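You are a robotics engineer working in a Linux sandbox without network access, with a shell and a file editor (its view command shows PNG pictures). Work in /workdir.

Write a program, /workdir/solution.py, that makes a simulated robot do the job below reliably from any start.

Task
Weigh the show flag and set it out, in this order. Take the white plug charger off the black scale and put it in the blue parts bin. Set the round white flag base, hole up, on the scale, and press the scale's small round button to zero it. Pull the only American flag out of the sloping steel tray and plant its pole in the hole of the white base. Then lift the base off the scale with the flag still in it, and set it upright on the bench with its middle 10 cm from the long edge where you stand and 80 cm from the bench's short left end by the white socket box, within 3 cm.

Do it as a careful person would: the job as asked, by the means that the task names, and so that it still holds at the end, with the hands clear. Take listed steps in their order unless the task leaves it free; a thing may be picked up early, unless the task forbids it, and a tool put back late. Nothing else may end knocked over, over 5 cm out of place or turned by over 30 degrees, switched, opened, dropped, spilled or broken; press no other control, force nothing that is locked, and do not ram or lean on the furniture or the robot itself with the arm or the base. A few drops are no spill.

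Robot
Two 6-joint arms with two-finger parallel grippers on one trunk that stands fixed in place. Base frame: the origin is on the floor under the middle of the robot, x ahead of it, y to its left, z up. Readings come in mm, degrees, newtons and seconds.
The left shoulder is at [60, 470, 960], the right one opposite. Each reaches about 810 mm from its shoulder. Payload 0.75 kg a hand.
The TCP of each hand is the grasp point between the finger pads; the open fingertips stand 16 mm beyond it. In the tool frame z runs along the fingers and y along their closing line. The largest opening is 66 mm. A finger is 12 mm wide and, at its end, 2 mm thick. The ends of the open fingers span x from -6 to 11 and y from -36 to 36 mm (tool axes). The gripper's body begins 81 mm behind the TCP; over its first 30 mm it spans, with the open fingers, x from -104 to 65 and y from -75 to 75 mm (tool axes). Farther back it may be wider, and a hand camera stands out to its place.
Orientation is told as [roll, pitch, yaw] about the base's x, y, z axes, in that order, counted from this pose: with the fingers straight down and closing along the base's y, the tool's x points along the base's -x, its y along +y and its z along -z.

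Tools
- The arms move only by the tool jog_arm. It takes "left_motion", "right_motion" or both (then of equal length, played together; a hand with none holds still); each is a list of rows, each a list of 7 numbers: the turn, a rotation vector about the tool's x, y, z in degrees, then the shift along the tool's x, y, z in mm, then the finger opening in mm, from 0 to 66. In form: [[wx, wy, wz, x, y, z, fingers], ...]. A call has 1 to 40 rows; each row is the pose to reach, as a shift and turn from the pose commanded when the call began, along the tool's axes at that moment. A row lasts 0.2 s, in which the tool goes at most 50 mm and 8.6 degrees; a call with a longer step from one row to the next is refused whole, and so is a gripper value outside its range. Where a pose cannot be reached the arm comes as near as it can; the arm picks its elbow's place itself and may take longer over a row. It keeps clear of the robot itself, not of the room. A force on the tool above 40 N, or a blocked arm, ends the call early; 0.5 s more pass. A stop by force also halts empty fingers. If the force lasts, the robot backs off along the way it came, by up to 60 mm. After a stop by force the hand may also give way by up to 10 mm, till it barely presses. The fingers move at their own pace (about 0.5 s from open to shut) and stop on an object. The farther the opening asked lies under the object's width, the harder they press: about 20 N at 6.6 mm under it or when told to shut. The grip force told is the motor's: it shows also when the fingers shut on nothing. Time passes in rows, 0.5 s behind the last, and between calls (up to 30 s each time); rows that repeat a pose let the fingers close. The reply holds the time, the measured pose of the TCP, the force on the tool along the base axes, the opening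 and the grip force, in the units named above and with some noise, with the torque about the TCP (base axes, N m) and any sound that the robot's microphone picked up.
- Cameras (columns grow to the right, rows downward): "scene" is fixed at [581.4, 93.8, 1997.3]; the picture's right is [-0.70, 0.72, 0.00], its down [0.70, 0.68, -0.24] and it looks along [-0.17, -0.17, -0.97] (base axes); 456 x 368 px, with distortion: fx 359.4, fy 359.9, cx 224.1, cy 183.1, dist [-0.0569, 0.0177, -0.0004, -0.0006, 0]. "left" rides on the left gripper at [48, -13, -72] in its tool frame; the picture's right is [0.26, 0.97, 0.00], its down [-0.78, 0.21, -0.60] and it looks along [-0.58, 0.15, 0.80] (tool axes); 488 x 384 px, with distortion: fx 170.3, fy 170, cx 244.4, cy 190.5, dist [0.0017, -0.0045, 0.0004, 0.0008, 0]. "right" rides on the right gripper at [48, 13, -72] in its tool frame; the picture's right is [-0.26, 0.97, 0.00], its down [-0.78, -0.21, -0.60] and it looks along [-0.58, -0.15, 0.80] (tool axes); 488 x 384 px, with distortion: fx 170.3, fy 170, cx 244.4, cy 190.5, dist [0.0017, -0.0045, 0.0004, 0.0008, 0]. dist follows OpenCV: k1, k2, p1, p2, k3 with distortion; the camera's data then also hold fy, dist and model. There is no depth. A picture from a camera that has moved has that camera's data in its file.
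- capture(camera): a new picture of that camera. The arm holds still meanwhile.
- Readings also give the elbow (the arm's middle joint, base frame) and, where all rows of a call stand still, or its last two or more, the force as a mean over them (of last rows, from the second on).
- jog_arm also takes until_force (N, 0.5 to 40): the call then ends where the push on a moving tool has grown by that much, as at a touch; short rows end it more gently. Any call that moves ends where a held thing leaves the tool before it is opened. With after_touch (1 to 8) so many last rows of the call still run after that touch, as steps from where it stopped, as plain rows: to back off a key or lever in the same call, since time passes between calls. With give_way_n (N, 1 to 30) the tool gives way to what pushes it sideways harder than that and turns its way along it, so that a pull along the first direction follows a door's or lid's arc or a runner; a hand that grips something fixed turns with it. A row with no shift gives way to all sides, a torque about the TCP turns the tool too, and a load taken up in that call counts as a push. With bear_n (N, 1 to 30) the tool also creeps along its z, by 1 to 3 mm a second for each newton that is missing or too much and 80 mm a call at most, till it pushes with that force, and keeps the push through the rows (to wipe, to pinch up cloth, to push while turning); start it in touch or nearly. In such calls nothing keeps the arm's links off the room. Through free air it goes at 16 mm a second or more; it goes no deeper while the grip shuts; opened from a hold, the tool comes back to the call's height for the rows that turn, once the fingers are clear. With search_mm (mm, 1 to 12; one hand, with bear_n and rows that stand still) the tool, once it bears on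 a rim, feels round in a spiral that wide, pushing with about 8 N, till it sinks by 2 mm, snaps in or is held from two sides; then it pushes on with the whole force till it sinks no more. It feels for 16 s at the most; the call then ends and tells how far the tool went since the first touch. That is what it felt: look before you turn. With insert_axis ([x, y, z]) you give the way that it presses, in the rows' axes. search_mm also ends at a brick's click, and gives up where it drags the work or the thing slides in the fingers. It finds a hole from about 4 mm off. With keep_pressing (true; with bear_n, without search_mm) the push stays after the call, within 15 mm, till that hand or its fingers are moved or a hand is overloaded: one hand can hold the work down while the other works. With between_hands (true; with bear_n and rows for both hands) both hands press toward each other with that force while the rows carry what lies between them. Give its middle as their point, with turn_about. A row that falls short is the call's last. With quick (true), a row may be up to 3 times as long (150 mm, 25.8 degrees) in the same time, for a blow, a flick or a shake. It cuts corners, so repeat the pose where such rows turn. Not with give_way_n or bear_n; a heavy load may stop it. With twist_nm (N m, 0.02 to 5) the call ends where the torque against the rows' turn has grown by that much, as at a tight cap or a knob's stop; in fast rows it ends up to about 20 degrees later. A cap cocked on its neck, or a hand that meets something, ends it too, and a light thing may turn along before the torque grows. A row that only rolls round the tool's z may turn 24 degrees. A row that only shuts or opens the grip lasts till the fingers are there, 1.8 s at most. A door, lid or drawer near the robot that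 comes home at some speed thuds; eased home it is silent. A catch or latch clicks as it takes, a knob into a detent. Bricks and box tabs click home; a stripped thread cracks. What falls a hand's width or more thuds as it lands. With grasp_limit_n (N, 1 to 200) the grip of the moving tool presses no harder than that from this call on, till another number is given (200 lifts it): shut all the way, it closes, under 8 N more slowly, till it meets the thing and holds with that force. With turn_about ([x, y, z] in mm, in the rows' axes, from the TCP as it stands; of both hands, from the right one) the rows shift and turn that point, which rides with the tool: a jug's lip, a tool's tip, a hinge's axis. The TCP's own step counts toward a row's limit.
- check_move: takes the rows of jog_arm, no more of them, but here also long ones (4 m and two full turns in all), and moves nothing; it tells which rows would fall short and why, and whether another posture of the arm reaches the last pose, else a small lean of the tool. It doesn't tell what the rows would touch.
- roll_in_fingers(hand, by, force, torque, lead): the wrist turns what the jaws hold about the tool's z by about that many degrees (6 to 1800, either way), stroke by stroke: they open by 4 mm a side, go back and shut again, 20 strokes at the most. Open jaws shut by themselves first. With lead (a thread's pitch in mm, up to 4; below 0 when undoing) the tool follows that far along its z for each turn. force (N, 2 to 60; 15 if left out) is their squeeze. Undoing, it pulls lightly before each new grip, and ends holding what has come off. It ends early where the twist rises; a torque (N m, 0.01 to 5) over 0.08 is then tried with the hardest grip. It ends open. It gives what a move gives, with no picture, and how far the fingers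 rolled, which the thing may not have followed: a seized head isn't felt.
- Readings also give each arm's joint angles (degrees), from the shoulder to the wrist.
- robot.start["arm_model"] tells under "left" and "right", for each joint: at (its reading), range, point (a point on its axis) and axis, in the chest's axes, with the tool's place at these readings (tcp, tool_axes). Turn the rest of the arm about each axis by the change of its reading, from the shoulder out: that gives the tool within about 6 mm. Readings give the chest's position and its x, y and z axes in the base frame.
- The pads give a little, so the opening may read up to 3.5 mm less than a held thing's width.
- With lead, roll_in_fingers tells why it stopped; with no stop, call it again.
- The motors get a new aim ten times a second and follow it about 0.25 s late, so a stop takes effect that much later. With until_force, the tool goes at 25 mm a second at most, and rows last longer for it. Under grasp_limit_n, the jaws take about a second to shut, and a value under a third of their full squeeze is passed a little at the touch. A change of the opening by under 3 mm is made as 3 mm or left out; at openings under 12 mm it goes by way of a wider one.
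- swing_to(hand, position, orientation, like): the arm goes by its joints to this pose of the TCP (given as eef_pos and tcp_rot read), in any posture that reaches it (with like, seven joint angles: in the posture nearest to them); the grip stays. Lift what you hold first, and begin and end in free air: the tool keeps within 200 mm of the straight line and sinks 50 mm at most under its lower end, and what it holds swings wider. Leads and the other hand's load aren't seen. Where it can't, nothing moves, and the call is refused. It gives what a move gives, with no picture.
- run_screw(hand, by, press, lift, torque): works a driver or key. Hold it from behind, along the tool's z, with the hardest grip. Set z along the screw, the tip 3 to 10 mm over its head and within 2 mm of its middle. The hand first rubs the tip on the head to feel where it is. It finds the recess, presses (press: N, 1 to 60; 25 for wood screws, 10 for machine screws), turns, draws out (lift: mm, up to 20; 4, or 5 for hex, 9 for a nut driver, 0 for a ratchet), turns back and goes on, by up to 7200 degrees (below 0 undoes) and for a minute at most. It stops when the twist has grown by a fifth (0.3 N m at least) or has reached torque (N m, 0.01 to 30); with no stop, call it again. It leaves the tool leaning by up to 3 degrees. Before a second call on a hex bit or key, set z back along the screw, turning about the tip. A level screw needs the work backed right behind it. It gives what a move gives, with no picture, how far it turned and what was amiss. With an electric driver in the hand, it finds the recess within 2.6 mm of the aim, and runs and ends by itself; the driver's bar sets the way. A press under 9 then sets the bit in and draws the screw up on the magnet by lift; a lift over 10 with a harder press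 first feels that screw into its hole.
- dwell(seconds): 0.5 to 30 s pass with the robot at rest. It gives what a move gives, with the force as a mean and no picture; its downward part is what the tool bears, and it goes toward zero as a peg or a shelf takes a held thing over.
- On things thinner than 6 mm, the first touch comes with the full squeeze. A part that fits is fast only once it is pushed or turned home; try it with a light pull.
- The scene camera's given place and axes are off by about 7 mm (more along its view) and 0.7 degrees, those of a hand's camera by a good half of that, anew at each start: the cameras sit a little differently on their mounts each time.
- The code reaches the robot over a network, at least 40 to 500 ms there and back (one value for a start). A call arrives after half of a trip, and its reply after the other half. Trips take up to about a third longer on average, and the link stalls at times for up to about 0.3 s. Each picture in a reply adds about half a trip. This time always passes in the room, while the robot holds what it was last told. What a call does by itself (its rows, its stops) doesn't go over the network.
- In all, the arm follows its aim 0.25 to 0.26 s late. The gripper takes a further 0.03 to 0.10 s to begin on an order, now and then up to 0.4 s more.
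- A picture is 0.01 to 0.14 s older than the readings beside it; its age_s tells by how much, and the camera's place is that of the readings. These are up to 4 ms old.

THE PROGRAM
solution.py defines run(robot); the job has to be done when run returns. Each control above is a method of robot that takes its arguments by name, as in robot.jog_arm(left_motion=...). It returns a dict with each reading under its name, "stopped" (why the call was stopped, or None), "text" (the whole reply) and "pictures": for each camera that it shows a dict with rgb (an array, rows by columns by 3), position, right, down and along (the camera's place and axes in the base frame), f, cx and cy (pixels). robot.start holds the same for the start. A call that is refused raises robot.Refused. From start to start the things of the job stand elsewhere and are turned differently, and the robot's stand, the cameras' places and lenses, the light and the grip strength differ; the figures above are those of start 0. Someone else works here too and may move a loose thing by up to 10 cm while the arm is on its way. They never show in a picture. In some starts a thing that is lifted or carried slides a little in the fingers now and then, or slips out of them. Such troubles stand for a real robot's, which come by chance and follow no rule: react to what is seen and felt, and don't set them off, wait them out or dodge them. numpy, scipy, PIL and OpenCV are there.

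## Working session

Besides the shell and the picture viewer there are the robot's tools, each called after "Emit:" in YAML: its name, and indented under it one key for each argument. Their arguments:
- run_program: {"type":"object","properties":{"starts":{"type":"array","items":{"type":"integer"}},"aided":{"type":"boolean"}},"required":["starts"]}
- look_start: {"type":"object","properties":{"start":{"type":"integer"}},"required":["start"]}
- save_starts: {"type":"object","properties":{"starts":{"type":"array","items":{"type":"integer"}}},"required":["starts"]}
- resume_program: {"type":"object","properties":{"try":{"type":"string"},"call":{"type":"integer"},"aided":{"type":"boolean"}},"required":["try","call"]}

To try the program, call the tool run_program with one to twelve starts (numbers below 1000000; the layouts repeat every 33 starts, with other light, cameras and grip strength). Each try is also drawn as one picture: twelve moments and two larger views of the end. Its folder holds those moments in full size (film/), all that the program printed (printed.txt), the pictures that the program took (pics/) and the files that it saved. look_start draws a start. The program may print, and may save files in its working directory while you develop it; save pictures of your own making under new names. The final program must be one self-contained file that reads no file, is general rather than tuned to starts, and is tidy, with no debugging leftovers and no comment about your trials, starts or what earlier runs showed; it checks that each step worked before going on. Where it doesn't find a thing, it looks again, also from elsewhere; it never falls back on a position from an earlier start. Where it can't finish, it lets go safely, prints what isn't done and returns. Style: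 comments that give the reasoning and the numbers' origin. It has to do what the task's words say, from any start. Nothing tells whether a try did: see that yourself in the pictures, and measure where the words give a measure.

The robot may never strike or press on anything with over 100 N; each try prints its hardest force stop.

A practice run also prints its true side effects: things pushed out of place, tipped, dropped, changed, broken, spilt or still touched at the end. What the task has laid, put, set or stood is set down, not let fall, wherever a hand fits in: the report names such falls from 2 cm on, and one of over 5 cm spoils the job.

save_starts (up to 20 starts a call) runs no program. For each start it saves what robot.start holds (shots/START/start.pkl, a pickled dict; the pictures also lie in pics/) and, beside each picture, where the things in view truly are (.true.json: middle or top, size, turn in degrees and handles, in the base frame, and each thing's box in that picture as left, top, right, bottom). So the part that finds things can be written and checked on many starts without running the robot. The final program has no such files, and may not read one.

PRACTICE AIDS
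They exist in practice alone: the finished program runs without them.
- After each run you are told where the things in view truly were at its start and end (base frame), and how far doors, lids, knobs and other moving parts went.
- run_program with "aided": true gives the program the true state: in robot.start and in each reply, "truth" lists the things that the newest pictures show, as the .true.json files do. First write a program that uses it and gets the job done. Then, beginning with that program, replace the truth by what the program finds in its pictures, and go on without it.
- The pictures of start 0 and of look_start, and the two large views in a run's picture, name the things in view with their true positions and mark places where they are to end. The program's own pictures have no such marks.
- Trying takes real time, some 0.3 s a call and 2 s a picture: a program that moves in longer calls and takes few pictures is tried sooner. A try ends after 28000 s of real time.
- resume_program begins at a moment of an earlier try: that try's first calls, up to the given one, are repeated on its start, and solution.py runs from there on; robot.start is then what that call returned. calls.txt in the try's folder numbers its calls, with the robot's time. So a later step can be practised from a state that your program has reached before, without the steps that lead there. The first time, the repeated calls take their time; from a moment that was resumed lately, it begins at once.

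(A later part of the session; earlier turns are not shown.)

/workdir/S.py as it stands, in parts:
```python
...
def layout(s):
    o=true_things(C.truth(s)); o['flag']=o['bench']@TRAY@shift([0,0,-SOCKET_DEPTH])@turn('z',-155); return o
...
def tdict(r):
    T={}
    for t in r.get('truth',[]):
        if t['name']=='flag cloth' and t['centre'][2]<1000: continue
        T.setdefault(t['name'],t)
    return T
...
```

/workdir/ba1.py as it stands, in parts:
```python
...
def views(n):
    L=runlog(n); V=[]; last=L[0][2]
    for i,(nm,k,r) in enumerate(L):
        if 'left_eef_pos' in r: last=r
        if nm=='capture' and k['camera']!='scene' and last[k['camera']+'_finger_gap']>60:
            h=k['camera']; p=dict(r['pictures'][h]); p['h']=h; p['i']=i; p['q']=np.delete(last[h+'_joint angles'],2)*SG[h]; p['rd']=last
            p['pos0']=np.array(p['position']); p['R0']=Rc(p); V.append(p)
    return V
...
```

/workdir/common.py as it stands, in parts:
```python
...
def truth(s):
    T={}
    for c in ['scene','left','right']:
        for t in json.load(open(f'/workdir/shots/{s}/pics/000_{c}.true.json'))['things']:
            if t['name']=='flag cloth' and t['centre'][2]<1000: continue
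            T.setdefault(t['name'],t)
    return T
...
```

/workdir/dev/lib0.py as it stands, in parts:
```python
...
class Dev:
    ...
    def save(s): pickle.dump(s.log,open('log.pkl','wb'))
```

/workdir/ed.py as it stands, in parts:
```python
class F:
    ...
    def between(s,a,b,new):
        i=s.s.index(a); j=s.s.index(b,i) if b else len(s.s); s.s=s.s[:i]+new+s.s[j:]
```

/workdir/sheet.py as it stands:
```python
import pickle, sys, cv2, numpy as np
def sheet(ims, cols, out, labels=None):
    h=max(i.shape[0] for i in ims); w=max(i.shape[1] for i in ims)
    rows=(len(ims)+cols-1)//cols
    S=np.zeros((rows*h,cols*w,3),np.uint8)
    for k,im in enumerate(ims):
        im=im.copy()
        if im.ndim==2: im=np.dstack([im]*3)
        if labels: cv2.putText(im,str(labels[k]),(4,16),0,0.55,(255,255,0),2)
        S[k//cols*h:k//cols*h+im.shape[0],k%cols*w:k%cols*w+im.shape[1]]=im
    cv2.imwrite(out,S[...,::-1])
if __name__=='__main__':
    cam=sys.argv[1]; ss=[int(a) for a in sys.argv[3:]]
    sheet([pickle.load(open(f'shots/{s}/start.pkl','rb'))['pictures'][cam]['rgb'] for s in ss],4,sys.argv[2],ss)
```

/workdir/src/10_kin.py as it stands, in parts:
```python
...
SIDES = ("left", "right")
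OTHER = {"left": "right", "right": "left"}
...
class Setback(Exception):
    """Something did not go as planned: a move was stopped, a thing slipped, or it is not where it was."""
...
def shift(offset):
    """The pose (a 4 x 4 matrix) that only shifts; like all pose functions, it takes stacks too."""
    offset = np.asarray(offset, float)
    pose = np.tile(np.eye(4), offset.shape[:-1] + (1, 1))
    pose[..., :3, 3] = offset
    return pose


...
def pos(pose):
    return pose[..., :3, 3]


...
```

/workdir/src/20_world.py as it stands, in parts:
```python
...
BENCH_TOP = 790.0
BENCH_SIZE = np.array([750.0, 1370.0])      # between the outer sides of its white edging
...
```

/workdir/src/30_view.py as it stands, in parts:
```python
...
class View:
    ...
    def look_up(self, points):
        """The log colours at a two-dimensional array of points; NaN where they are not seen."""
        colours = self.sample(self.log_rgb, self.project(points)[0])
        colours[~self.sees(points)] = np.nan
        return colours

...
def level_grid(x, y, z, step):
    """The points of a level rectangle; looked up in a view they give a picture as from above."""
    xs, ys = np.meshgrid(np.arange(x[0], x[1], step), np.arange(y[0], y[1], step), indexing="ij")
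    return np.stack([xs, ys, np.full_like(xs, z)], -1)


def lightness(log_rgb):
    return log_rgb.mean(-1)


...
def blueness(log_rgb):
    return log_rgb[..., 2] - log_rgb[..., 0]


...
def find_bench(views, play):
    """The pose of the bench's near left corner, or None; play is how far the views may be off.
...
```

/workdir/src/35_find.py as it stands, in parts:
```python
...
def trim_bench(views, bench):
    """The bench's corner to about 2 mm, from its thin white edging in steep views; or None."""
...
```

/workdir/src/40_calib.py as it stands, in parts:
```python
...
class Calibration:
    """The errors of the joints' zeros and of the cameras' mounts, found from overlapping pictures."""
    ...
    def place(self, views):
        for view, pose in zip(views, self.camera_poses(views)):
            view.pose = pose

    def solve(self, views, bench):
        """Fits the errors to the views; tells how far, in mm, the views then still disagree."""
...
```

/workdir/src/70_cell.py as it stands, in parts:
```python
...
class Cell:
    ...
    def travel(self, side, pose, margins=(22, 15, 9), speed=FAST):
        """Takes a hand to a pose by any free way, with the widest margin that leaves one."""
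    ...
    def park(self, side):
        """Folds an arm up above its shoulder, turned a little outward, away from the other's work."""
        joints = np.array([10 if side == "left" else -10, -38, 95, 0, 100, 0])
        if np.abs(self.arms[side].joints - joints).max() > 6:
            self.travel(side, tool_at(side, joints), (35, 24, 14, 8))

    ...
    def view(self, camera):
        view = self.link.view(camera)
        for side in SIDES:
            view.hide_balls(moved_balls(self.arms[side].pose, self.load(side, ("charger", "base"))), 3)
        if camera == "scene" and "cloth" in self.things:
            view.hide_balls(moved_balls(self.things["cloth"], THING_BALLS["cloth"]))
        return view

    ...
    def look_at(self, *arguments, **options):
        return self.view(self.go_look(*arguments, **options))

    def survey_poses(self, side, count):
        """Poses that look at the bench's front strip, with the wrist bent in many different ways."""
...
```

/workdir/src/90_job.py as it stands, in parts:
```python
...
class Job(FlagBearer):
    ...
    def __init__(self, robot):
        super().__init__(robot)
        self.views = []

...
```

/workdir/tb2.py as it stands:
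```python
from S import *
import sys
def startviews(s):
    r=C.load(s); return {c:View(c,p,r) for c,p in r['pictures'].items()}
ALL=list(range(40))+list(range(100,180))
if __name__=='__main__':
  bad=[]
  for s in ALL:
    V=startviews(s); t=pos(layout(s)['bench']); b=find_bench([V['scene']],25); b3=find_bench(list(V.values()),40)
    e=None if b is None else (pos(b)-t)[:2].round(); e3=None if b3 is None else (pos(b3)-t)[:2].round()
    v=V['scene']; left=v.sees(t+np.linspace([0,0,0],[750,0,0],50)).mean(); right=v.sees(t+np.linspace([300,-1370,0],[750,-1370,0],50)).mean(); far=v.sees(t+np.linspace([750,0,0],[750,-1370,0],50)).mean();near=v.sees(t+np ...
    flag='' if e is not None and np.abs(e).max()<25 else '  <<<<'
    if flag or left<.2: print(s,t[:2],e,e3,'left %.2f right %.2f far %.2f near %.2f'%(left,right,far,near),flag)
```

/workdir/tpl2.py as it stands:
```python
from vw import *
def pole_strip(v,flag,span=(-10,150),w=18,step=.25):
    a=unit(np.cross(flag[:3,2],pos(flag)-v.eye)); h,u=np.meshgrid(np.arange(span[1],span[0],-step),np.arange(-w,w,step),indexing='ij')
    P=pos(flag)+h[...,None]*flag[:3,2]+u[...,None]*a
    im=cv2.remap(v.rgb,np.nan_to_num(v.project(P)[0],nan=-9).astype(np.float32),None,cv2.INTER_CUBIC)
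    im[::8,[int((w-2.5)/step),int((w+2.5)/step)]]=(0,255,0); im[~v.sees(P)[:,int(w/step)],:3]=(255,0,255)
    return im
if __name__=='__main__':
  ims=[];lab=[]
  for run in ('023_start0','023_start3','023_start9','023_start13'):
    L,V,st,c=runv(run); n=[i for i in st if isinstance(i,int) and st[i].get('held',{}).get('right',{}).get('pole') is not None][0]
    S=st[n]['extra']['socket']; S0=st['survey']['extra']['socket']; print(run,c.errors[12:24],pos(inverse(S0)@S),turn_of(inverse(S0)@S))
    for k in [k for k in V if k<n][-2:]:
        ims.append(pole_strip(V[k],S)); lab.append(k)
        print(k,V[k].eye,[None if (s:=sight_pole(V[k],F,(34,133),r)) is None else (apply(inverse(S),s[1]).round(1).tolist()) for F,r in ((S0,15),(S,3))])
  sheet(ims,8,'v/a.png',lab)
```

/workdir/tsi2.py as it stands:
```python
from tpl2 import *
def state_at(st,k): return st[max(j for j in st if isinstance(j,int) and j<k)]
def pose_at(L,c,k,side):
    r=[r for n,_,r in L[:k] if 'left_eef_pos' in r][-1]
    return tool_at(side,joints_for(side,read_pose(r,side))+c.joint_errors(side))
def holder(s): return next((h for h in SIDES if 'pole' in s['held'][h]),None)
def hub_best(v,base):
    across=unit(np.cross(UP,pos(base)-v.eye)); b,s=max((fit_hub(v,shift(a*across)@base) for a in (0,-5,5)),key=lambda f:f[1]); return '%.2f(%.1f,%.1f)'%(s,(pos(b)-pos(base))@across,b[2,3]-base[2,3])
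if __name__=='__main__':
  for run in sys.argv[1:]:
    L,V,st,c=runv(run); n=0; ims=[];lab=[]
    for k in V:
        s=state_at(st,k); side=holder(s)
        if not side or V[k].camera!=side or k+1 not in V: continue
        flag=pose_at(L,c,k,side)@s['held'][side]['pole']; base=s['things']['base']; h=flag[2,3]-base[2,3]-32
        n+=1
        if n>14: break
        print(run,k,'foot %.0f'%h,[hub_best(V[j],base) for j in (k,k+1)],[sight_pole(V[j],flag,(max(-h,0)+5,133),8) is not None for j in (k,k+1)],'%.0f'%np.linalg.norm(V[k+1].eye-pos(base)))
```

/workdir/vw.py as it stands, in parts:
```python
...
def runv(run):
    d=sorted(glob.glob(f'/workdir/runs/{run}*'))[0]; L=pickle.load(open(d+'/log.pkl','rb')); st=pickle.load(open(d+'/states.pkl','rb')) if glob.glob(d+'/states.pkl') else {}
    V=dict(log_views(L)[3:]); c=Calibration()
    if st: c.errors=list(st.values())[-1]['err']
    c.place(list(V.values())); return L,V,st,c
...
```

```bash
cd /workdir && export OMP_NUM_THREADS=1 && cat > tb3.py <<'E'
from tb2 import *
def sides_of(views):
    step = 2.5
    grid = level_grid((150, 1350), (-1300, 1150), BENCH_TOP, step)
    colours = np.array([view.look_up(grid) for view in views])
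    light, blue = lightness(colours), blueness(colours)
    sides = []
    for axis, inward in ((1, 1), (1, -1), (2, -1), (2, 1)):         # near, far, left, right
        def inside(image, distance):
            return np.roll(image, -inward * round(distance / step), axis)
        edging = np.minimum(inside(light, 2.5) - inside(light, 10), inside(light, 2.5) - inside(light, -5) + 0.3)
        floor = inside(blue, -5) - inside(blue, 10)
        brown = np.abs(inside(blue, 10) - inside(blue, 30)) + np.abs(inside(light, 10) - inside(light, 30)) < 0.25
        line = np.nan_to_num(np.clip(edging / 0.4, 0, 1) + np.clip(floor / 0.5 - 0.2, 0, 1)) * brown
        sides.append(np.cumsum(line.max(0), 2 - axis) * step)
    return grid,sides
if __name__=='__main__':
  R=[]
  for s in ALL:
    V=startviews(s); t=pos(layout(s)['bench']); grid,sides=sides_of([V['scene']])
    deep, long = np.round(BENCH_SIZE / 2.5).astype(int)
    i=int((t[0]-150)/2.5); j=int((t[1]+1300)/2.5); d=np.arange(-40,41)
    near = sides[0][i+d, j] - sides[0][i+d, j - long * 2 // 3]
    far = sides[1][i+d + deep, j] - sides[1][i+d + deep, j - long]
    left = sides[2][i + deep, j+d] - sides[2][i, j+d]
    right = sides[3][i + deep, j+d - long] - sides[3][i + deep * 2 // 5, j+d - long]
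    row=[s]+[x for p in (near,far,left,right) for x in (d[p.argmax()]*2.5,p.max())]; R.append(row)
  R=np.array(R); np.save('v/R.npy',R)
  for k,n in enumerate('near far left right'.split()):
    g=R[:,2+2*k]>120; e=R[g,1+2*k]; print(n,g.sum(),'mean %.1f sd %.1f min %.0f max %.0f'%(e.mean(),e.std(),e.min(),e.max()), 'strength',np.percentile(R[:,2+2*k],[0,5,25,50,100]))
  for r in R:
    if abs(r[7])>25 or r[8]<150 or abs(r[1])>25 or (r[6]>120 and abs(r[5]-r[7])>20): print(r.astype(int))
E
time python tb3.py
```

```text
near 120 mean -7.5 sd 10.1 min -30 max 18 strength [ 289.36  525.18  733.19  852.85 1294.46]
far 101 mean 9.5 sd 13.3 min -30 max 42 strength [   0.      8.5   491.4   884.13 2595.83]
left 54 mean 6.3 sd 13.2 min -22 max 32 strength [  0.     0.     0.    56.97 790.84]
right 119 mean -15.0 sd 13.8 min -60 max 12 strength [ 14.11 247.79 425.15 535.76 833.85]
[   0    7 1019   32  688  -97    1  -30  567]
[  2 -25 646  -7 312 -22 621 -30 752]
[   5   10 1034   32 1744   12  364   95   14]
[  6 -12 963  12 134  22 197 -12 271]
[   9    2  524   20 1309   20  406   -2  498]
[  10  -27 1148  -12 1784 -100   26  -20  552]
[  13    2  768   20 1363 -100    0  -27  517]
[ 20 -20 613   0 649  17 132 -32 462]
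[ 23  -7 804  12 885  15 514 -12 690]
[  24  -17  982    0 2595    0  734  -22  833]
[  26   -5  621 -100    8   10  218  -27  680]
[ 34   2 783 -82  38  20 666  -2 636]
[ 101   10  503   32 1477    0  132  -30  456]
[ 102    2  866  -80    6 -100    2  -35  300]
[ 106  -12 1075    5  955   32  319    2  465]
[ 107    5 1006  -80   14   20  173   -7  318]
[ 108   -5  849    5 1038 -100    0  -27  623]
[111  -7 616  15 784  10 212 -30 639]
[ 115  -20 1012 -100   15   17  457  -12  822]
[120  -5 903  10 744 -12 330 -32 754]
[123 -12 703  10 957 -22 150 -60 478]
[125 -17 803 -97   4 -30  15   7 140]
[126   7 969  25 723 -17 258 -37 746]
[129 -10 507 -57  54  12 630 -12 693]
[131  -5 606   5 553 -12 332 -30 314]
[133 -12 659   2 726  -2 187 -25 729]
[137 -15 975 -95  14   5 447 -30 695]
[ 138   -7  998   15 1485 -100    0  -27  535]
[139   0 877  20 566  12 193 -12 645]
[140   2 925  17 327   2 137 -20 495]
[ 143   -5  733   22 1378  -15  329  -60  495]
[ 144  -17  904    2 1566 -100    0  -30  649]
[ 145  -20  802    2 1685    7  556  -20  658]
[ 148  -30  738 -100    0 -100    0    0  242]
[149   5 793  35 690   5 173 -42 436]
[ 150  -12 1116    2 1099   22  178   -7  748]
[ 151  -10  736    5 1628 -100    0  -37  555]
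[153 -12 828  10 371   0 375 -27 323]
[161  -5 690  12 842   0 139 -35 463]
[ 162   -5  955   10 1256   12  175  -10  609]
[ 163    7  730   30 1658    2   64  -27  468]
[ 168    0  835   25 1991 -100    0  -50  535]
[170  -7 946  17 212  15 214 -17 520]
[175 -22 943   2 388   0 214 -22 618]
[ 177  -10 1034   12 1034   12  216  -25  638]
[179  -2 683  20 748  25 167 -15 395]
real	0m10.660s
user	0m9.312s
sys	0m1.638s
```

```bash
cd /workdir && export OMP_NUM_THREADS=1 && cp -r src bak/src_042 && cat ed.py && python - <<'E'
import common as C
print(C.truth(0)['demo bench'])
E
grep -n "BENCH_SIZE\|maximum_filter\|gaussian" src/*.py; head -30 src/10_kin.py
```

```text
class F:
    def __init__(s,p): s.p='/workdir/src/'+p; s.s=open(s.p).read()
    def __enter__(s): return s
    def __exit__(s,t,*a):
        if t is None: open(s.p,'w').write(s.s)
    def __call__(s,a,b):
        assert s.s.count(a)==1,(s.s.count(a),a)
        s.s=s.s.replace(a,b)
    def between(s,a,b,new):
        i=s.s.index(a); j=s.s.index(b,i) if b else len(s.s); s.s=s.s[:i]+new+s.s[j:]
{'name': 'demo bench', 'top': [710.0, 160.0, 790.0], 'size': [1360.0, 740.0], 'yaw': 90.0}
src/10_kin.py:6:from scipy.ndimage import maximum_filter
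src/20_world.py:6:BENCH_SIZE = np.array([750.0, 1370.0])      # between the outer sides of its white edging
src/30_view.py:138:    deep, long = np.round(BENCH_SIZE / step).astype(int)
src/30_view.py:146:    far, right = (0.6 * maximum_filter(side, size) + 0.1 * side for side in (far, right))
src/35_find.py:76:    peaks = np.argwhere(best == maximum_filter(best, 9))
import itertools
from dataclasses import dataclass, replace

import cv2
import numpy as np
from scipy.ndimage import maximum_filter
from scipy.optimize import least_squares
from scipy.spatial.distance import cdist
from scipy.spatial.transform import Rotation

# Lengths are in mm and angles in degrees, in the robot's base frame unless a comment says otherwise.
SIDES = ("left", "right")
OTHER = {"left": "right", "right": "left"}
UP = np.array([0.0, 0.0, 1.0])


class Setback(Exception):
    """Something did not go as planned: a move was stopped, a thing slipped, or it is not where it was."""


# ---------------------------------------------------------------------------------------------
# Poses and the arms' kinematics
# ---------------------------------------------------------------------------------------------

# Link lengths, joint senses and ranges as robot.start["arm_model"] gives them.
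SHOULDER = {"left": np.array([60.0, 470.0, 960.0]), "right": np.array([60.0, -470.0, 960.0])}
SENSE = {"left": np.array([-1, 1, 1, -1, 1, -1.0]), "right": np.ones(6)}
UPPER_ARM, FOREARM, HAND = np.array([59.55, 0.0, 300.0]), 300.0, 199.8
# The ranges used for planning keep 6 degrees off the joints' ends, and keep the elbow and the wrist
# bent: stretched out, either one is singular and the arm no longer follows a straight line.
```

```bash
cd /workdir && export OMP_NUM_THREADS=1 && python - <<'E'
from ed import F
with F('30_view.py') as r:
    r.between("    deep, long = np.round(BENCH_SIZE", None, '''    rim = 8         # blurred from afar, the edging seems to lie this far out
    deep, long = np.round((BENCH_SIZE + 2 * rim) / step).astype(int)
    i, j = np.meshgrid(np.arange(grid.shape[0] - deep), np.arange(long, grid.shape[1]), indexing="ij")
    near = sides[0][i, j] - sides[0][i, j - long * 2 // 3]          # the tray hides the rest
    far = sides[1][i + deep, j] - sides[1][i + deep, j - long]
    left = sides[2][i + deep, j] - sides[2][i, j]
    right = sides[3][i + deep, j - long] - sides[3][i + deep * 2 // 5, j - long]
    # Each side needs to fit only within the play; the corner is then the mean of what the sides tell.
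    reach = round(play / step)
    a, b = np.unravel_index(np.argmax(sum(maximum_filter(side, reach + 1) for side in (near, far, left, right))), i.shape)
    corner = []
    for scores, places, best in (((near + far)[:, b], grid[i[:, b], 0, 0], a), ((left + right)[a], grid[0, j[a], 1], b)):
        scores = scores * (np.abs(np.arange(len(scores)) - best) <= reach)
        if scores.max() < 100:      # as much as 100 mm of a plain edge
            return None
        corner.append(np.average(places, weights=np.maximum(scores - scores.max() / 3, 0)))
    return shift([corner[0] + rim, corner[1] - rim, BENCH_TOP])

''')
E
cat > tb4.py <<'E'
from tb2 import *
for play in (30,45):
  E=[]
  for s in ALL:
    V=startviews(s); t=pos(layout(s)['bench']); b=find_bench([V['scene']],play)
    if b is None: print(s,None); continue
    e=(pos(b)-t)[:2].round(); E.append(e)
    if np.abs(e).max()>28: print(s,e)
  E=np.array(E); print(play,E.mean(0),E.std(0),E.min(0),E.max(0))
E
python tb4.py
```

```text
12 [29. -4.]
14 [30.  6.]
123 [ -1. -51.]
126 [ 16. -29.]
143 [ 12. -43.]
149 [ 19. -33.]
151 [ -2. -29.]
168 [ 15. -42.]
173 [-29.  -8.]
30 [ 1.33 -6.78] [11.68 13.56] [-29. -51.] [30. 18.]
12 [29. -4.]
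14 [30.  6.]
123 [ -1. -51.]
126 [ 16. -29.]
143 [ 12. -43.]
149 [ 18. -33.]
151 [ -2. -29.]
168 [ 15. -42.]
173 [-29.  -8.]
45 [ 1.32 -6.76] [11.65 13.56] [-29. -51.] [30. 18.]
```

```bash
cd /workdir && export OMP_NUM_THREADS=1 && cat > tb5.py <<'E'
from tsi2 import *
import os
runs=[os.path.basename(d) for d in sorted(glob.glob('runs/0[34]*')) if os.path.exists(d+'/states.pkl')]
seen=set()
for run in runs:
    try: L,V,st,c=runv(run)
    except Exception as e: continue
    s=int(run.split('start')[1])
    if 'survey' not in st or len(L)<60 or s in seen: continue
    ks=[k for k in V if V[k].camera=='scene']
    if len(ks)<2 or sum(k<ks[1] for k in V)<20: continue
    seen.add(s)
    if s==102:
        c.errors=st[ks[1]+1]['err']; c.place(list(V.values()))
    t=pos(layout(s)['bench']); vs=[V[k] for k in V if ks[0]<k<=ks[1]]
    b=find_bench([V[ks[1]]],15); tr=None if b is None else trim_bench(vs,b)
    print(run,None if b is None else (pos(b)-t)[:2].round(),None if tr is None else (pos(tr)-t)[:2].round(), (pos(st['survey']['bench'])-t)[:2].round())
E
time python tb5.py
```

```text
030_start17 [  3. -11.] [ 2. -3.] [ 2. -2.]
030_start19 [-2. -4.] [-3. -0.] [-3. -1.]
030_start21 [ 2. -8.] [ 1. -3.] [ 1. -2.]
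030_start22 [ 0. -0.] [-1.  1.] [-1.  0.]
030_start24 [-1.  6.] [-4.  6.] [-3.  6.]
030_start8 [ 4. -6.] [3. 0.] [2. 0.]
031_start25 [  4. -10.] [ 2. -3.] [ 1. -4.]
031_start29 [-10.   4.] [-3.  1.] [-3.  1.]
031_start30 [ 4. -5.] [6. 2.] [6. 2.]
031_start31 [ -2. -12.] [-4. -3.] [-4. -4.]
031_start32 [-2.  8.] [-3.  5.] [-2.  5.]
033_start2 [ 2. -6.] [-0. -1.] [ 0. -2.]
033_start35 [ -4. -10.] [-1. -1.] [-2. -2.]
036_start12 [ 6. -4.] [2. 3.] [2. 2.]
036_start18 [1. 5.] [ 2. -1.] [ 2. -2.]
036_start20 [-2.  2.] [-2.  7.] [-2.  6.]
036_start28 [ -3. -10.] [-1. -2.] [-2. -2.]
036_start3 [-2.  7.] [-1.  6.] [-0.  6.]
038_start0 [-4. -5.] [-6.  1.] [-6.  2.]
038_start11 [-10.  -6.] [-9. -3.] [-9. -3.]
038_start13 [-6. -5.] [-6. -1.] [-6. -0.]
038_start16 [  4. -11.] [ 4. -3.] [ 4. -3.]
041_start100 [  0. -14.] [ 0. -2.] [ 0. -2.]
041_start101 [  3. -15.] [1. 0.] [1. 1.]
041_start102 [-1.  7.] [-0.  7.] [  -0. -104.]
041_start103 [ 2. -2.] [-1.  4.] [-2.  4.]
041_start104 [0. 1.] [-1.  2.] [-1.  2.]
041_start105 [-1. -8.] [ 1. -3.] [ 0. -3.]
041_start106 [ 8. -4.] [ 4. -1.] [ 4. -0.]
041_start107 [ 2. -8.] [ 1. -3.] [ 1. -3.]
real	0m9.048s
user	0m7.059s
sys	0m1.812s
```

```bash
cd /workdir && cat src/80_move.py
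```

```text
# ---------------------------------------------------------------------------------------------
# Picking things up and setting them down
# ---------------------------------------------------------------------------------------------

HOVER = 55.0                # how far before a grip the hand stops for a last look
EMPTY = 0.9                 # on nothing the fingers read as ordered; shut on the flag's pole, 1.5 mm more at least
HEADINGS = turn("z", np.arange(0, 360, 5))


@dataclass
class Handling:
    """The ways to pick a thing up."""

    names: tuple            # the thing, and what comes along with it
    grips: np.ndarray       # tool poses in its own axes
    guises: np.ndarray      # poses, in its own axes, that the fingers may take it to have
    penalties: np.ndarray   # what each guise costs
    width: float            # between the fingers
    release: float          # the opening that lets it go
    round: bool             # whether any heading is as good as another


def charger_handling():
    """Across its body, from either end; if the reach needs it, a little off its middle, askew or leaning sideways.

    A hand that leans sideways grips higher, so that its lower finger clears the pan.
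    """
    azimuth, tilt, roll = combos([0, 180], [0, 12, 24, 35, 45, 55], [0, 180])
    askew, along, lean = combos([0, -10, 10, -20, 20], [0, -6, 6], [0, -14, 14])
    guises = (shift(np.c_[along, 0 * along, 15 + 0.45 * abs(lean)]) @ turn("z", askew) @ turn("x", lean)
              @ shift(-15 * UP))
    return Handling(("charger",), backed(raised(aim(azimuth, tilt, roll), 15), 4), guises,
                    (askew / 10) ** 2 + abs(along) / 30 + abs(lean) / 4, CHARGER_WIDTH, 46, False)


def base_handling(with_flag):
    """By its hub, as the disc is wider than the hand opens. Past a flag the hand has to lean far.

    The fingertips reach some 9 mm beyond the hub's axis; short of that, they squeeze it out forward.
    """
    tilts = np.array([58, 63] if with_flag else [15, 30, 42, 52, 60])
    grips = backed(shift([4, 0, 24]) @ aim(0 * tilts, tilts), 8)
    return Handling(("base", "pole", "cloth") if with_flag else ("base",), grips,
                    HEADINGS, np.zeros(len(HEADINGS)), 22, 56, True)


def flip_costs(side, tools, joints):
    """What it costs to get between tool poses and a posture: a wrist that has to flip over makes a wide detour."""
    return np.nan_to_num(np.abs(joints_for(side, tools) - joints)[..., 3]) / 60


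@dataclass
class Destination:
    """Where a thing may be set down."""

    poses: np.ndarray
    costs: np.ndarray
    lift: float             # from how high it is lowered
    final: bool = True


class Mover(Cell):
    """Plans and carries out transfers, by way of a free spot on the bench where no one arm can do it."""

    def site_strain(self, side, way, poses, lift, taking):
        """The strain, for each pose of a thing and each grip, of taking it up or setting it down."""
        space = self.space(side, way.names[:2] if taking else way.names, WIDE if taking else way.release, True)
        tools = poses[..., None, :, :] @ way.grips
        strain = space.line_strain(tools, lift * UP)
        if taking or way.round:
            free = np.isfinite(strain)
            strain[free] = np.maximum(strain[free], space.approach_strain(tools[free], HOVER))
        return strain

    def taking_costs(self, way, poses):
        """For each arm, each pose of a thing and each grip, the cost of taking it up in its best guise."""
        guises = poses[..., None, :, :] @ way.guises
        return np.array([(self.site_strain(side, way, guises, 30, True) + way.penalties[:, None]).min(-2)
                         for side in SIDES])

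    def setting_costs(self, side, way, destination):
        return self.site_strain(side, way, destination.poses, destination.lift, False) + destination.costs[:, None]

    def crowding(self, poses, names):
        """How near things at each of these poses come to others on the bench: about 1 where they touch."""
        balls = moved_balls(poses, np.vstack([THING_BALLS[name] for name in names]))
        room = self.space("left", names, planning=True).gaps(balls.reshape(-1, 4))[1:].min(0)
        return np.exp(-room.reshape(balls.shape[:-1]).min(-1) / 20)

    def free_spots(self, names):
        """Spots on the bench's front strip and on the scale's pan with room for a thing and the fingers round it."""
        strip = apply(self.bench, level_grid((55, 340), (-930, -350), 0, 35).reshape(-1, 3))
        pan = apply(self.things["scale"], level_grid((-38, 60), (-48, 49), SCALE_HEIGHT, 32).reshape(-1, 3))
        return np.vstack([spots[self.space("left", (*names, support), planning=True)
                                .gaps(np.c_[spots + 30 * UP, np.zeros(len(spots))])[1:].min(0) > 55]
                          for spots, support in ((strip, "bench"), (pan, "scale"))])

    def stopovers(self, way, destination):
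        """Free spots, each at the cost of going on from there with the better arm; the bench is preferred."""
        spots = self.free_spots(way.names)
        spots = spots[np.argsort(np.linalg.norm(spots[:, :2] - [450, 0], axis=1))[:36]]     # both arms reach there
        poses = shift(spots)[:, None] @ HEADINGS[::1 if way.round else 3]
        onward = np.min([(self.site_strain(side, way, poses, 30, True)
                          + self.setting_costs(side, way, destination).min(0)).min(-1) for side in SIDES], 0)
        if way.round:
            onward[:] = onward.min(1, keepdims=True, initial=np.inf)
        onward += 1 + 2 * (spots[:, 2:] > BENCH_TOP + 1)
        useful = np.isfinite(onward)
        return Destination(poses[useful], onward[useful], 30, final=False)

    def plan_transfer(self, way, destination):
        """The arm, the grip (as a handling with only that one) and the place for a thing's next move."""
        taking, best = self.taking_costs(way, self.things[way.names[0]]), (np.inf,)
        for direct in (True, False):
            place = destination if direct else self.stopovers(way, destination)
            costs = self.varied(taking + [self.setting_costs(side, way, place).min(0, initial=np.inf) for side in SIDES])
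            if costs.min() < best[0]:
                side, grip = cheapest(costs)
                best = costs.min(), SIDES[side], replace(way, grips=way.grips[[grip]]), place
            if best[0] < 6:     # no way with a stopover costs less
                break
        if np.isfinite(best[0]):
            return best[1:]
        if self.tight:
            raise Setback(f"no arm can move the {way.names[0]} from where it is")
        self.tight = True
        return self.plan_transfer(way, destination)

    def take(self, side, way, destination):
        """Grips a thing, in the one way given and ready for its destination, and lifts it a little."""
        arm, name = self.arms[side], way.names[0]
        self.park(OTHER[side])
        arm.fingers(WIDE)
        guises = self.things[name] @ way.guises
        costs = self.site_strain(side, way, guises, 30, True)[:, 0] + way.penalties
        last = destination.poses[np.argmin(self.setting_costs(side, way, destination))] @ way.grips[0]
        costs += flip_costs(side, guises @ way.grips[0], joints_for(side, last))
        tool = guises[np.argmin(self.varied(costs))] @ way.grips[0]
        self.travel(side, backed(tool, HOVER))
        tool = self.make_sure(side, name) @ tool
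        arm.settle(backed(tool, 25), 2)
        arm.settle(tool, 2)
        arm.fingers(way.width - 11)     # the full squeeze; shut, they would snap onto the pole if the base slipped
        if not -6 < arm.width - way.width < 8:
            raise Setback(f"the fingers shut to {arm.width:.0f} mm, not on the {name}")
        self.attach(side, way.names)
        arm.glide(raised(arm.pose, 30))
        if name == "base" and has_tipped(self.link.view(side), arm.pose @ self.held[side][name], arm.pose):
            arm.glide(tool)
            arm.fingers(way.release)
            self.detach(side)
            raise Setback("the base tips in the fingers")

    def set_down(self, side, way, destination, support=None):
        """Carries what a hand holds to the best place of a destination, lowers it and lets go."""
        arm, name = self.arms[side], way.names[0]
        way = replace(way, grips=inverse(self.held[side][name])[None])
        costs = self.setting_costs(side, way, destination)[:, 0]
        if not np.isfinite(costs).any():
            raise Setback(f"the {side} arm cannot set the {name} down there")
        tools = destination.poses @ way.grips[0]
        costs += np.linalg.norm(turn_of(inverse(arm.pose) @ tools), axis=1) / 200 + flip_costs(side, tools, arm.joints)
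        tool = tools[np.argmin(self.varied(costs))]
        self.carry(side, raised(tool, destination.lift))
        if support:
            tool = self.make_sure(side, support) @ tool
        arm.settle(raised(tool, 12), 2)
        if abs(arm.width - way.width) > 8:
            raise Setback(f"the {name} is no longer between the fingers")
        arm.glide(raised(tool, -1.5))       # the soft arm then rests it with a newton or two
        arm.fingers(way.release)
        self.detach(side)
        arm.glide(backed(tool, HOVER) if way.round else raised(tool, destination.lift))

    def bring(self, way, destination, support=None):
        """Moves a thing to a destination, from where it stands or from the hand that holds it."""
        name = way.names[0]
        for _ in range(4):
            side, place = self.holder(name), destination
            if side is None:
                side, chosen, place = self.plan_transfer(way, destination)
                self.take(side, chosen, place)
            else:
                chosen = replace(way, grips=inverse(self.held[side][name])[None])
                if not np.isfinite(self.setting_costs(side, chosen, place)).any():
                    place = self.stopovers(way, destination)
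            self.set_down(side, way, place, support if place.final else None)
            if place.final:
                return side
            self.park(side)
        raise Setback(f"the {name} gets no nearer to its place")

    def recover(self):
        """After a setback: notes what has left the fingers, and draws empty hands clear."""
        for side, arm in self.arms.items():
            held = self.held[side]
            if held and arm.width < arm.gap + EMPTY:
                self.detach(side)
                self.lost.update(held)
            if not self.held[side] and self.bench is not None:
                arm.fingers(max(arm.gap, min(arm.width + 25, WIDE)))
                ways = [backed(arm.pose, HOVER), raised(arm.pose, HOVER), raised(backed(arm.pose, 35), 35)]
                room = [self.space(side).clearance(joints_for(side, blend(arm.pose, way, [0, .3, .6, 1]))) for way in ways]
                best = int(np.argmax([along[1:].sum() for along in room]))
                if room[best][0] < min(15, room[best][-1]):
                    arm.glide(ways[best])
```

```bash
cd /workdir && cat src/85_flag.py; grep -rn "\.views" dev/*.py *.py | grep -v "^solution" | head
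```

```text
# ---------------------------------------------------------------------------------------------
# Handling the flag
# ---------------------------------------------------------------------------------------------

FLAG = ("pole", "cloth")
POLE_OPENING = 30.0
# Grips are measured from the pole's foot. The low one just clears the tray. Two hands need 38 mm
# between them, and the lower one 42 for the hub.
LOW_GRIP, HIGH_GRIP, GRIP_SPACING = 55.0, 80.0, 38.0
POISE = 13.0        # with the foot this high over the hub, the holder's camera has both in its picture


def pole_grips(height):
    """Tool poses all round a pole. At this lean the hand clears the pole above, and its camera sees the foot."""
    return HEADINGS @ backed(raised(aim(0, 55), height), 5)


def likeliest_hole(misses):
    """Where the hole most likely lies, from its seen place, once the foot has met the rim at some spots.

    Light from one side shifts the pole's image, so sightings are off by some 0.8 mm, each the same way.
    """
    spots = level_grid((-2, 2.1), (-2, 2.1), 0, 0.25).reshape(-1, 3)
    odds = np.exp(-(spots ** 2).sum(1) / (2 * 0.8 ** 2))
    for miss in misses:
        odds *= 1 - 0.5 * np.exp(-((spots - miss)[:, :2] ** 2).sum(1))
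    return spots[np.argmax(odds)]


class FlagBearer(Mover):
    """Takes the flag by its bare pole, passes it from hand to hand and puts it into the base."""

    def __init__(self, robot):
        super().__init__(robot)
        self.socket = None      # the flag's pose in the tray, until it has been drawn out

    @property
    def flag(self):
        side = self.holder("pole")
        return self.arms[side].pose @ self.held[side]["pole"] if side else self.things["pole"]

    def note_flag(self, flag, side=None):
        """Notes the flag's pose: in that hand, or else standing free."""
        self.held = {hand: {} if "pole" in held else held for hand, held in self.held.items()}
        self.things = {name: pose for name, pose in self.things.items() if name not in FLAG}
        self.things.update(dict.fromkeys(FLAG, flag))
        if side:
            self.attach(side, FLAG)

    def recover(self):
        """Before anything else a held pole is drawn out of the base; one that has slipped early is in its socket."""
        side = self.holder("pole")
        if side and self.socket is not None and self.arms[side].width < EMPTY:
            self.note_flag(self.socket)
        elif side and "base" in self.things and np.linalg.norm(self.foot[:2]) < 15 and self.foot[2] < 5:
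            self.arms[side].glide(raised(self.arms[side].pose, POISE - self.foot[2]))
        super().recover()

    def grip_height(self, side):
        return pos(inverse(self.held[side]["pole"]))[2] - 5 * np.cos(np.radians(55))

    def planting_strain(self, side, tools):
        """The strain of planting and drawing back, for tool poses with the pole's foot at the base's underside."""
        space = self.space(side, ("base", *FLAG), POLE_OPENING, True)
        tools = raised(tools, HUB_HEIGHT - HOLE_DEPTH)
        return np.maximum(space.line_strain(tools, 60 * UP), space.approach_strain(tools, HOVER))

    def grip_pole(self, side, tool, sideways, span, search):
        """Closes a hand on the pole, aiming by its own view and by one from the side."""
        arm, grip = self.arms[side], inverse(self.flag) @ tool
        arm.fingers(POLE_OPENING)
        self.travel(side, backed(tool, HOVER))
        flag, count = fit_pole([sideways, self.view(side)], self.flag, span, search, 2)
        if count < 2 or self.socket is not None and np.linalg.norm(turn_of(inverse(self.flag) @ flag)) > 3.5:
            raise Setback("the flag's pole is not to be seen")
        arm.settle(backed(flag @ grip, 25), 1.5)
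        arm.settle(flag @ grip, 1.5)
        arm.fingers(0)
        if not EMPTY < arm.width < 2 * POLE_WIDTH:
            raise Setback(f"the fingers shut to {arm.width:.0f} mm, not on the pole")
        return flag

    def grip_in_socket(self):
        """Only the right hand reaches the tray. It grips high if it will have to pass the flag on."""
        self.note_flag(self.socket)
        direct = np.isfinite(self.planting_strain("right", self.things["base"] @ pole_grips(LOW_GRIP))).any()
        tools = self.flag @ pole_grips(LOW_GRIP if direct else HIGH_GRIP)
        costs = self.space("right", ("pole",), POLE_OPENING, True).approach_strain(tools, HOVER)
        tool, span = tools[np.argmin(self.varied(costs))], (SOCKET_DEPTH + 6, CLOTH_START - 25)
        self.park("left")
        eyes = [pos(backed(tool, 99))] * 2
        for _ in range(3):
            sideways = self.look_at(["right"], pos(self.flag @ shift(70 * UP)), 70, (52, 64, 76), 20, eyes)
            if sight_pole(sideways, self.flag, span, 12):
                break
            eyes.append(sideways.eye)
        self.note_flag(self.grip_pole("right", tool, sideways, span, 12), "right")
        self.socket = self.flag

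    def draw_out(self):
        """Pulls the pole from its socket in short steps, and sways a little where it sticks.

        It sits loosely but jams under a side load; a long pull would then strip the fingers up the pole.
        """
        arm, axis = self.arms["right"], self.socket[:3, 2]
        start = self.socket @ inverse(self.held["right"]["pole"])
        arm.rest()
        stalls = 0
        while (risen := (pos(arm.pose) - pos(start)) @ axis) < SOCKET_DEPTH + 3:
            if stalls > 5:
                arm.glide(start)
                self.detach("right")
                raise Setback("the flag sticks in its socket")
            sway = 1.5 * (-1) ** stalls * (stalls > 0)
            arm.glide(shift((risen + 8 + 3 * stalls) * axis) @ start @ shift([0, sway, 0]))
            stalls = stalls + 1 if (pos(arm.pose) - pos(start)) @ axis < risen + 3 else 0
            print(' pull %.0f' % risen + '!' * stalls, end='')  # DEV
        for height in (30, 45):
            arm.glide(shift((SOCKET_DEPTH + height) * axis) @ start)
            if self.sight_foot("right"):
                self.socket = None
                return
        arm.glide(start)
        self.detach("right")
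        raise Setback("the flag has not come out of its socket")

    def sight_foot(self, side):
        """Tells whether a hand's camera shows the foot of the pole it holds, and notes any slip."""
        view = self.view(side)
        flag, count = fit_pole([view], self.flag, (6, CLOTH_START - 15), 4, 2)
        height = foot_height(view, flag)
        print('   foot %d %.1f' % (count, height), end='')  # DEV
        if not (count and height > -22):
            return False
        self.note_flag(flag @ shift(height * UP), side)
        return True

    def hand_over(self, giver):
        """Passes the flag to the other hand, upright above the middle of the bench."""
        taker, height = OTHER[giver], self.grip_height(giver)
        grips = pole_grips(height - GRIP_SPACING if height > HIGH_GRIP - 8 else height + GRIP_SPACING)
        x, y = combos([420, 480, 540], [-100, 0, 100])
        flags = (shift(np.c_[x, y, 0 * x + BENCH_TOP + 100])[:, None] @ HEADINGS[::3]).reshape(-1, 4, 4)
        holds = flags @ inverse(self.held[giver]["pole"])
        giving = self.space(giver, (), POLE_OPENING, True).approach_strain(holds, HOVER)
        space, options = self.space(taker, (), POLE_OPENING, True), []
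        for k in np.flatnonzero(giving < 1):
            space.balls = arm_balls(giver, joints_for(giver, holds[k]), POLE_WIDTH, self.load(giver, ("cloth",)))
            options.append((giving[k] + space.approach_strain(flags[k] @ grips[::2], HOVER).min(), k))
        cost, best = min(options, default=(np.inf, 0))
        if not np.isfinite(cost):
            raise Setback("the hands find no place to meet")
        self.park(taker)
        self.carry(giver, holds[best])
        tools = self.flag @ grips
        tool = tools[np.argmin(self.space(taker, gap=POLE_OPENING).approach_strain(tools, HOVER))]
        self.arms[giver].rest()
        self.note_flag(self.grip_pole(taker, tool, self.view(giver), (4, height - 15), 8), taker)
        self.arms[giver].fingers(POLE_OPENING)
        self.arms[giver].glide(backed(self.arms[giver].pose, HOVER))
        self.park(giver)

    @property
    def mouth(self):
        return pos(self.things["base"]) + HUB_HEIGHT * UP

    @property
    def foot(self):
        """The place of the pole's foot, from the middle of the hole's mouth."""
        return pos(self.flag) - self.mouth

    def foot_at(self, side, place):
        """The tool pose that holds the pole upright with its foot at such a place."""
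        upright = swivel(np.degrees(np.cross(self.flag[:3, 2], UP)))
        return shift(self.mouth + place) @ upright @ shift(-pos(self.flag)) @ self.arms[side].pose

    def sight_in(self, side):
        """Refits the hub and the pole above it in the same two views, so that the cameras' errors cancel."""
        views, base = [self.view(side), self.view(OTHER[side])], self.things["base"]
        for _ in range(2):
            rays = [sight_hub(view, base) for view in views]
            if any(ray is None for ray in rays):
                return False
            # Each view tells only where the hub lies across its line of sight.
            across = np.cross(UP, rays)
            base = shift(np.linalg.solve([*across, UP], [*(across * [v.eye for v in views]).sum(1), base[2, 3]]))
        flag, count = fit_pole(views, self.flag, (5, CLOTH_START - 15), 8, 3)
        if count < 2:
            return False
        # The holder's view is the nearer one. It shows the foot as much too high as it shows the hub.
        too_high = (views[0].eye + rays[0] - self.mouth)[2]
        rise = np.nan_to_num(foot_height(views[0], flag) - too_high)
        print('\n   sight base', (pos(base) - pos(self.things["base"]))[:2], 'foot', (pos(flag) - pos(self.flag))[:2], 'rise %.1f hi %.1f' % (rise, too_high), 'dist %.0f' % np.linalg.norm(rays[1]), 'cross %.0f' % wrap(bearing(rays[0]) - bearing(rays[1])), end='')  # DEV
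        self.things["base"] = base
        self.note_flag(flag @ shift(rise * UP), side)
        return True

    def lower_foot(self, side, aside, depth, step):
        """Lowers the foot in steps, aiming anew at each, till it is that deep or stalls; tells the places passed.

        With short steps the soft arm bears lightly on the rim. Under a firm push, as for search_mm,
        the pole swings round in the fingers and shoves the base away.
        """
        track, stalls = [self.foot], 0
        # Above the rim, and at the first step, a stall is only the joints' friction.
        while track[-1][2] > -depth and stalls < (1 if len(track) > 2 and track[-1][2] < 3 else 3):
            height = track[-1][2] - step
            self.arms[side].glide(self.foot_at(side, aside + height * UP), learn=height > 1)
            track.append(self.foot)
            stalls = stalls + 1 if track[-2][2] - track[-1][2] < 1 else 0
        print('  %.1f %.1f/%.1f>%.1f' % (*track[-min(len(track), 2)], track[-1][2]), end='')  # DEV
        return track

    def push_home(self, side, aside):
        """Lowers the pole to the hole's bottom, and sees that it stands in the hub and not beside it."""
        for step in (5, 5, 8, 12):
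            if self.foot[2] > 3 - HOLE_DEPTH:
                self.lower_foot(side, aside, HOLE_DEPTH - 3, step)
                self.arms[side].rest()
        # The holder's own fingers now hide most of the pole from it, so each view counts for what it shows.
        views = [self.view(side), self.view(OTHER[side])]
        flag, _ = fit_pole(views, self.flag, (HOLE_DEPTH + 5, CLOTH_START - 15), 8, 3)
        hubs = [view.eye + ray for view in views if (ray := sight_hub(view, self.things["base"])) is not None]
        print('\n   deep', _, [apply(inverse(flag), [hub])[0] for hub in hubs])  # DEV
        return (self.foot[2] < -HOLE_DEPTH / 2 and len(hubs) > 0
                and np.linalg.norm(apply(inverse(flag), hubs)[:, :2], axis=1).max() < 6)    # beside it, 12

    def poise_pole(self, side):
        """Holds the foot over the hole, from a side that leaves the other hand a look across the holder's."""
        arm, base = self.arms[side], self.things["base"]
        tools = base @ HEADINGS @ inverse(self.held[side]["pole"])
        alike = unit(tools[:, :2, 2]) @ unit((pos(base) - SHOULDER[OTHER[side]])[:2])
        costs = (self.planting_strain(side, tools) + alike ** 2
                 + np.linalg.norm(turn_of(inverse(arm.pose) @ tools), axis=1) / 300)
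        self.park(OTHER[side])
        self.carry(side, raised(tools[np.argmin(self.varied(costs))], HUB_HEIGHT + 40))
        self.sight_foot(side)
        arm.settle(self.foot_at(side, POISE * UP), 2)
        arm.rest()

    def insert_pole(self, side):
        """Plants the held flag while the other hand watches from the side.

        The hole leaves about 1 mm of play and each move scatters by as much, so it takes a few tries.
        """
        arm = self.arms[side]
        self.poise_pole(side)
        seated = self.foot_at(side, -HOLE_DEPTH * UP)
        way = arm_balls(side, joints_for(side, np.array([seated, backed(seated, HOVER)])), POLE_OPENING)
        eyes = [self.eye(side)] * 3
        for _ in range(3):
            self.go_look([OTHER[side]], self.mouth + POISE * UP, 70, (52, 64, 76), 20, eyes, way.reshape(-1, 4))
            self.arms[OTHER[side]].rest()
            misses = []
            while len(misses) < 9 and self.sight_in(side):
                aside = likeliest_hole(misses)
                track = self.lower_foot(side, aside, 5, 3.5)
                if self.foot[2] < -5 and self.push_home(side, aside):
                    return
                misses.append(np.mean(track[-3:][:2], 0))
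                arm.glide(self.foot_at(side, POISE * UP))
                if self.foot[2] < POISE / 2:
                    arm.settle(self.foot_at(side, POISE * UP), 4)
                arm.rest()
            eyes.append(self.eye(OTHER[side]))
            self.look_for("base")
            if np.linalg.norm(self.foot[:2]) > 10:
                raise Setback("the base has been moved")
        raise Setback("the pole does not go into the hole")

    def confirm_flag(self, side):
        """Makes sure that the flag stands in the base, with more looks if the hand's own does not show it."""
        views = [self.view(side)]
        while True:
            if not self.refit("base", views):
                self.look_for("base")
            self.note_flag(raised(shift(pos(self.things["base"])), HUB_HEIGHT - HOLE_DEPTH)
                           @ turn("z", bearing(self.flag[:3, 0])))
            if sight_pole(views[-1], self.flag, (HOLE_DEPTH + 4, 90), 7):
                return
            if len(views) == 4:
                raise Setback("the flag does not stand in the base")
            views.append(self.look_at(SIDES, pos(self.flag) + 45 * UP, 110, (45, 60), 40, [v.eye for v in views]))
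```

```bash
cd /workdir && export OMP_NUM_THREADS=1 && python - <<'E'
from ed import F
with F('90_job.py') as r:
    r.between("    def __init__(self, robot):\n        super().__init__(robot)\n        self.views", "        middle = pos(self.bench @ shift([220", '''    def rough_bench(self):
        """The bench's corner as the scene camera shows it or, failing that, as all cameras do."""
        for cameras in (["scene"], ["scene", *SIDES]):
            if (bench := find_bench([self.view(camera) for camera in cameras], 40)) is not None:
                return bench
        raise Setback("the bench is not to be seen")

    def survey(self):
        """Finds the bench and the things on it, and calibrates the arms on the way."""
        self.things, views = {}, []
        if self.bench is None:
            self.bench = self.rough_bench()
        for side in ("right", "left"):
            self.park(OTHER[side])
            for pose in self.survey_poses(side, 10):
                self.travel(side, pose, (50, 35, 20))
                views.append(self.view(side))
        self.park("left")
        views.append(self.view("scene"))
        if self.link.calibration.solve(views, self.bench) > 1.5:
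            self.link.calibration = Calibration()
            raise Setback("the pictures do not agree with each other")
        self.bench = self.rough_bench()     # calibrated, the scene camera has it to 15 mm
        # The goal is measured from the bench's left end, which shows well only from high above.
        corner = [self.look_at(["left"], pos(self.bench @ shift([x, 0, 0])), 330, (0, 10, 20, 30), 400)
                  for x in (60, 330)]
        self.park("left")
        bench = trim_bench(views + corner, self.bench)
        if bench is None:
            raise Setback("the bench's edges are not to be seen")
        self.bench = bench
''')
    r("self.views[-21:]","views")
with F('35_find.py') as r:
    r("offsets = np.arange(-60, 61.0)","offsets = np.arange(-45, 46.0)")
E
cat > tbn.py <<'E'
from tsi2 import *
import os
ims=[];lab=[]
for d in sorted(glob.glob('runs/041*'))+sorted(glob.glob('runs/03[0168]*')):
    run=os.path.basename(d)
    try: L,V,st,c=runv(run)
    except Exception: continue
    if 'charger_to_bin' not in st: continue
    n=[j for j in st if isinstance(j,int) and st[j] is st['charger_to_bin']]
    n=n[0] if n else [j for j in st if isinstance(j,int) and 'charger' not in st[j]['things'] and not any(st[j]['held'].values()) and st[j]['things']][0]
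    ks=[j for j in st if isinstance(j,int) and j<n and any('charger' in h for h in st[j]['held'].values())]
    k=ks[-1]; rel=st[k+1]['things']['charger'] if 'charger' in st[k+1]['things'] else None
    side=[s for s in SIDES if 'charger' in st[k]['held'][s]][0]
    P=pose_at(L,c,k+1,side)@st[k]['held'][side]['charger']
    kk=max(j for j in V if j<=n); T=tdict(L[kk][2])
    t=T.get('plug charger'); 
    print(run,'release z %.1f tip %.0f'%(P[2,3]-790+12*P[2,2],np.degrees(np.arccos(P[2,2]))), 'rest', None if t is None else round(t['centre'][2]-790,1), t and t.get('size'))
    if len(ims)<12: ims.append(cv2.resize(V[kk].rgb[60:300,124:364],None,fx=1.6,fy=1.6)); lab.append(run)
sheet(ims,4,'v/a.png',lab)
print([n for n in T])
E
python tbn.py
```

```text
041_start100 release z 32.2 tip 0 rest 25.0 [62.0, 36.0, 24.0]
041_start101 release z 31.4 tip 0 rest 19.0 [62.0, 36.0, 24.0]
041_start103 release z 30.6 tip 0 rest 25.0 [62.0, 36.0, 24.0]
041_start104 release z 31.5 tip 0 rest 24.0 [62.0, 36.0, 24.0]
041_start105 release z 37.7 tip 20 rest 20.0 [62.0, 36.0, 24.0]
041_start106 release z 31.2 tip 0 rest 25.0 [62.0, 36.0, 24.0]
041_start107 release z 31.2 tip 0 rest 24.0 [62.0, 36.0, 24.0]
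030_start19 release z 30.2 tip 0 rest 25.0 [62.0, 36.0, 24.0]
030_start22 release z 35.8 tip 0 rest 21.0 [62.0, 36.0, 24.0]
030_start24 release z 31.5 tip 0 rest 25.0 [62.0, 36.0, 24.0]
030_start8 release z 34.4 tip 0 rest 20.0 [62.0, 36.0, 24.0]
031_start17 release z 37.6 tip 20 rest 19.0 [62.0, 36.0, 24.0]
031_start21 release z 38.0 tip 20 rest 20.0 [62.0, 36.0, 24.0]
031_start25 release z 44.8 tip 20 rest 35.0 [62.0, 36.0, 24.0]
031_start29 release z 39.2 tip 20 rest 24.0 [62.0, 36.0, 24.0]
031_start31 release z 30.8 tip 0 rest 19.0 [62.0, 36.0, 24.0]
031_start32 release z 30.7 tip 0 rest 21.0 [62.0, 36.0, 24.0]
038_start0 release z 31.1 tip 0 rest 25.0 [62.0, 36.0, 24.0]
038_start11 release z 31.7 tip 0 rest 25.0 [62.0, 36.0, 24.0]
038_start13 release z 29.6 tip 0 rest 25.0 [62.0, 36.0, 24.0]
038_start16 release z 38.2 tip 20 rest 19.0 [62.0, 36.0, 24.0]
['plug charger', 'parts bin', 'flag desk stand', 'kitchen scale pan', 'kitchen scale tare button', 'small american flag', "white stand's hole", 'demo bench', 'washer', 'bolt', 'nut', 'kitchen scale', 'sponge bowl', 'turntable plate', 'display turntable', 'flag cloth']
```

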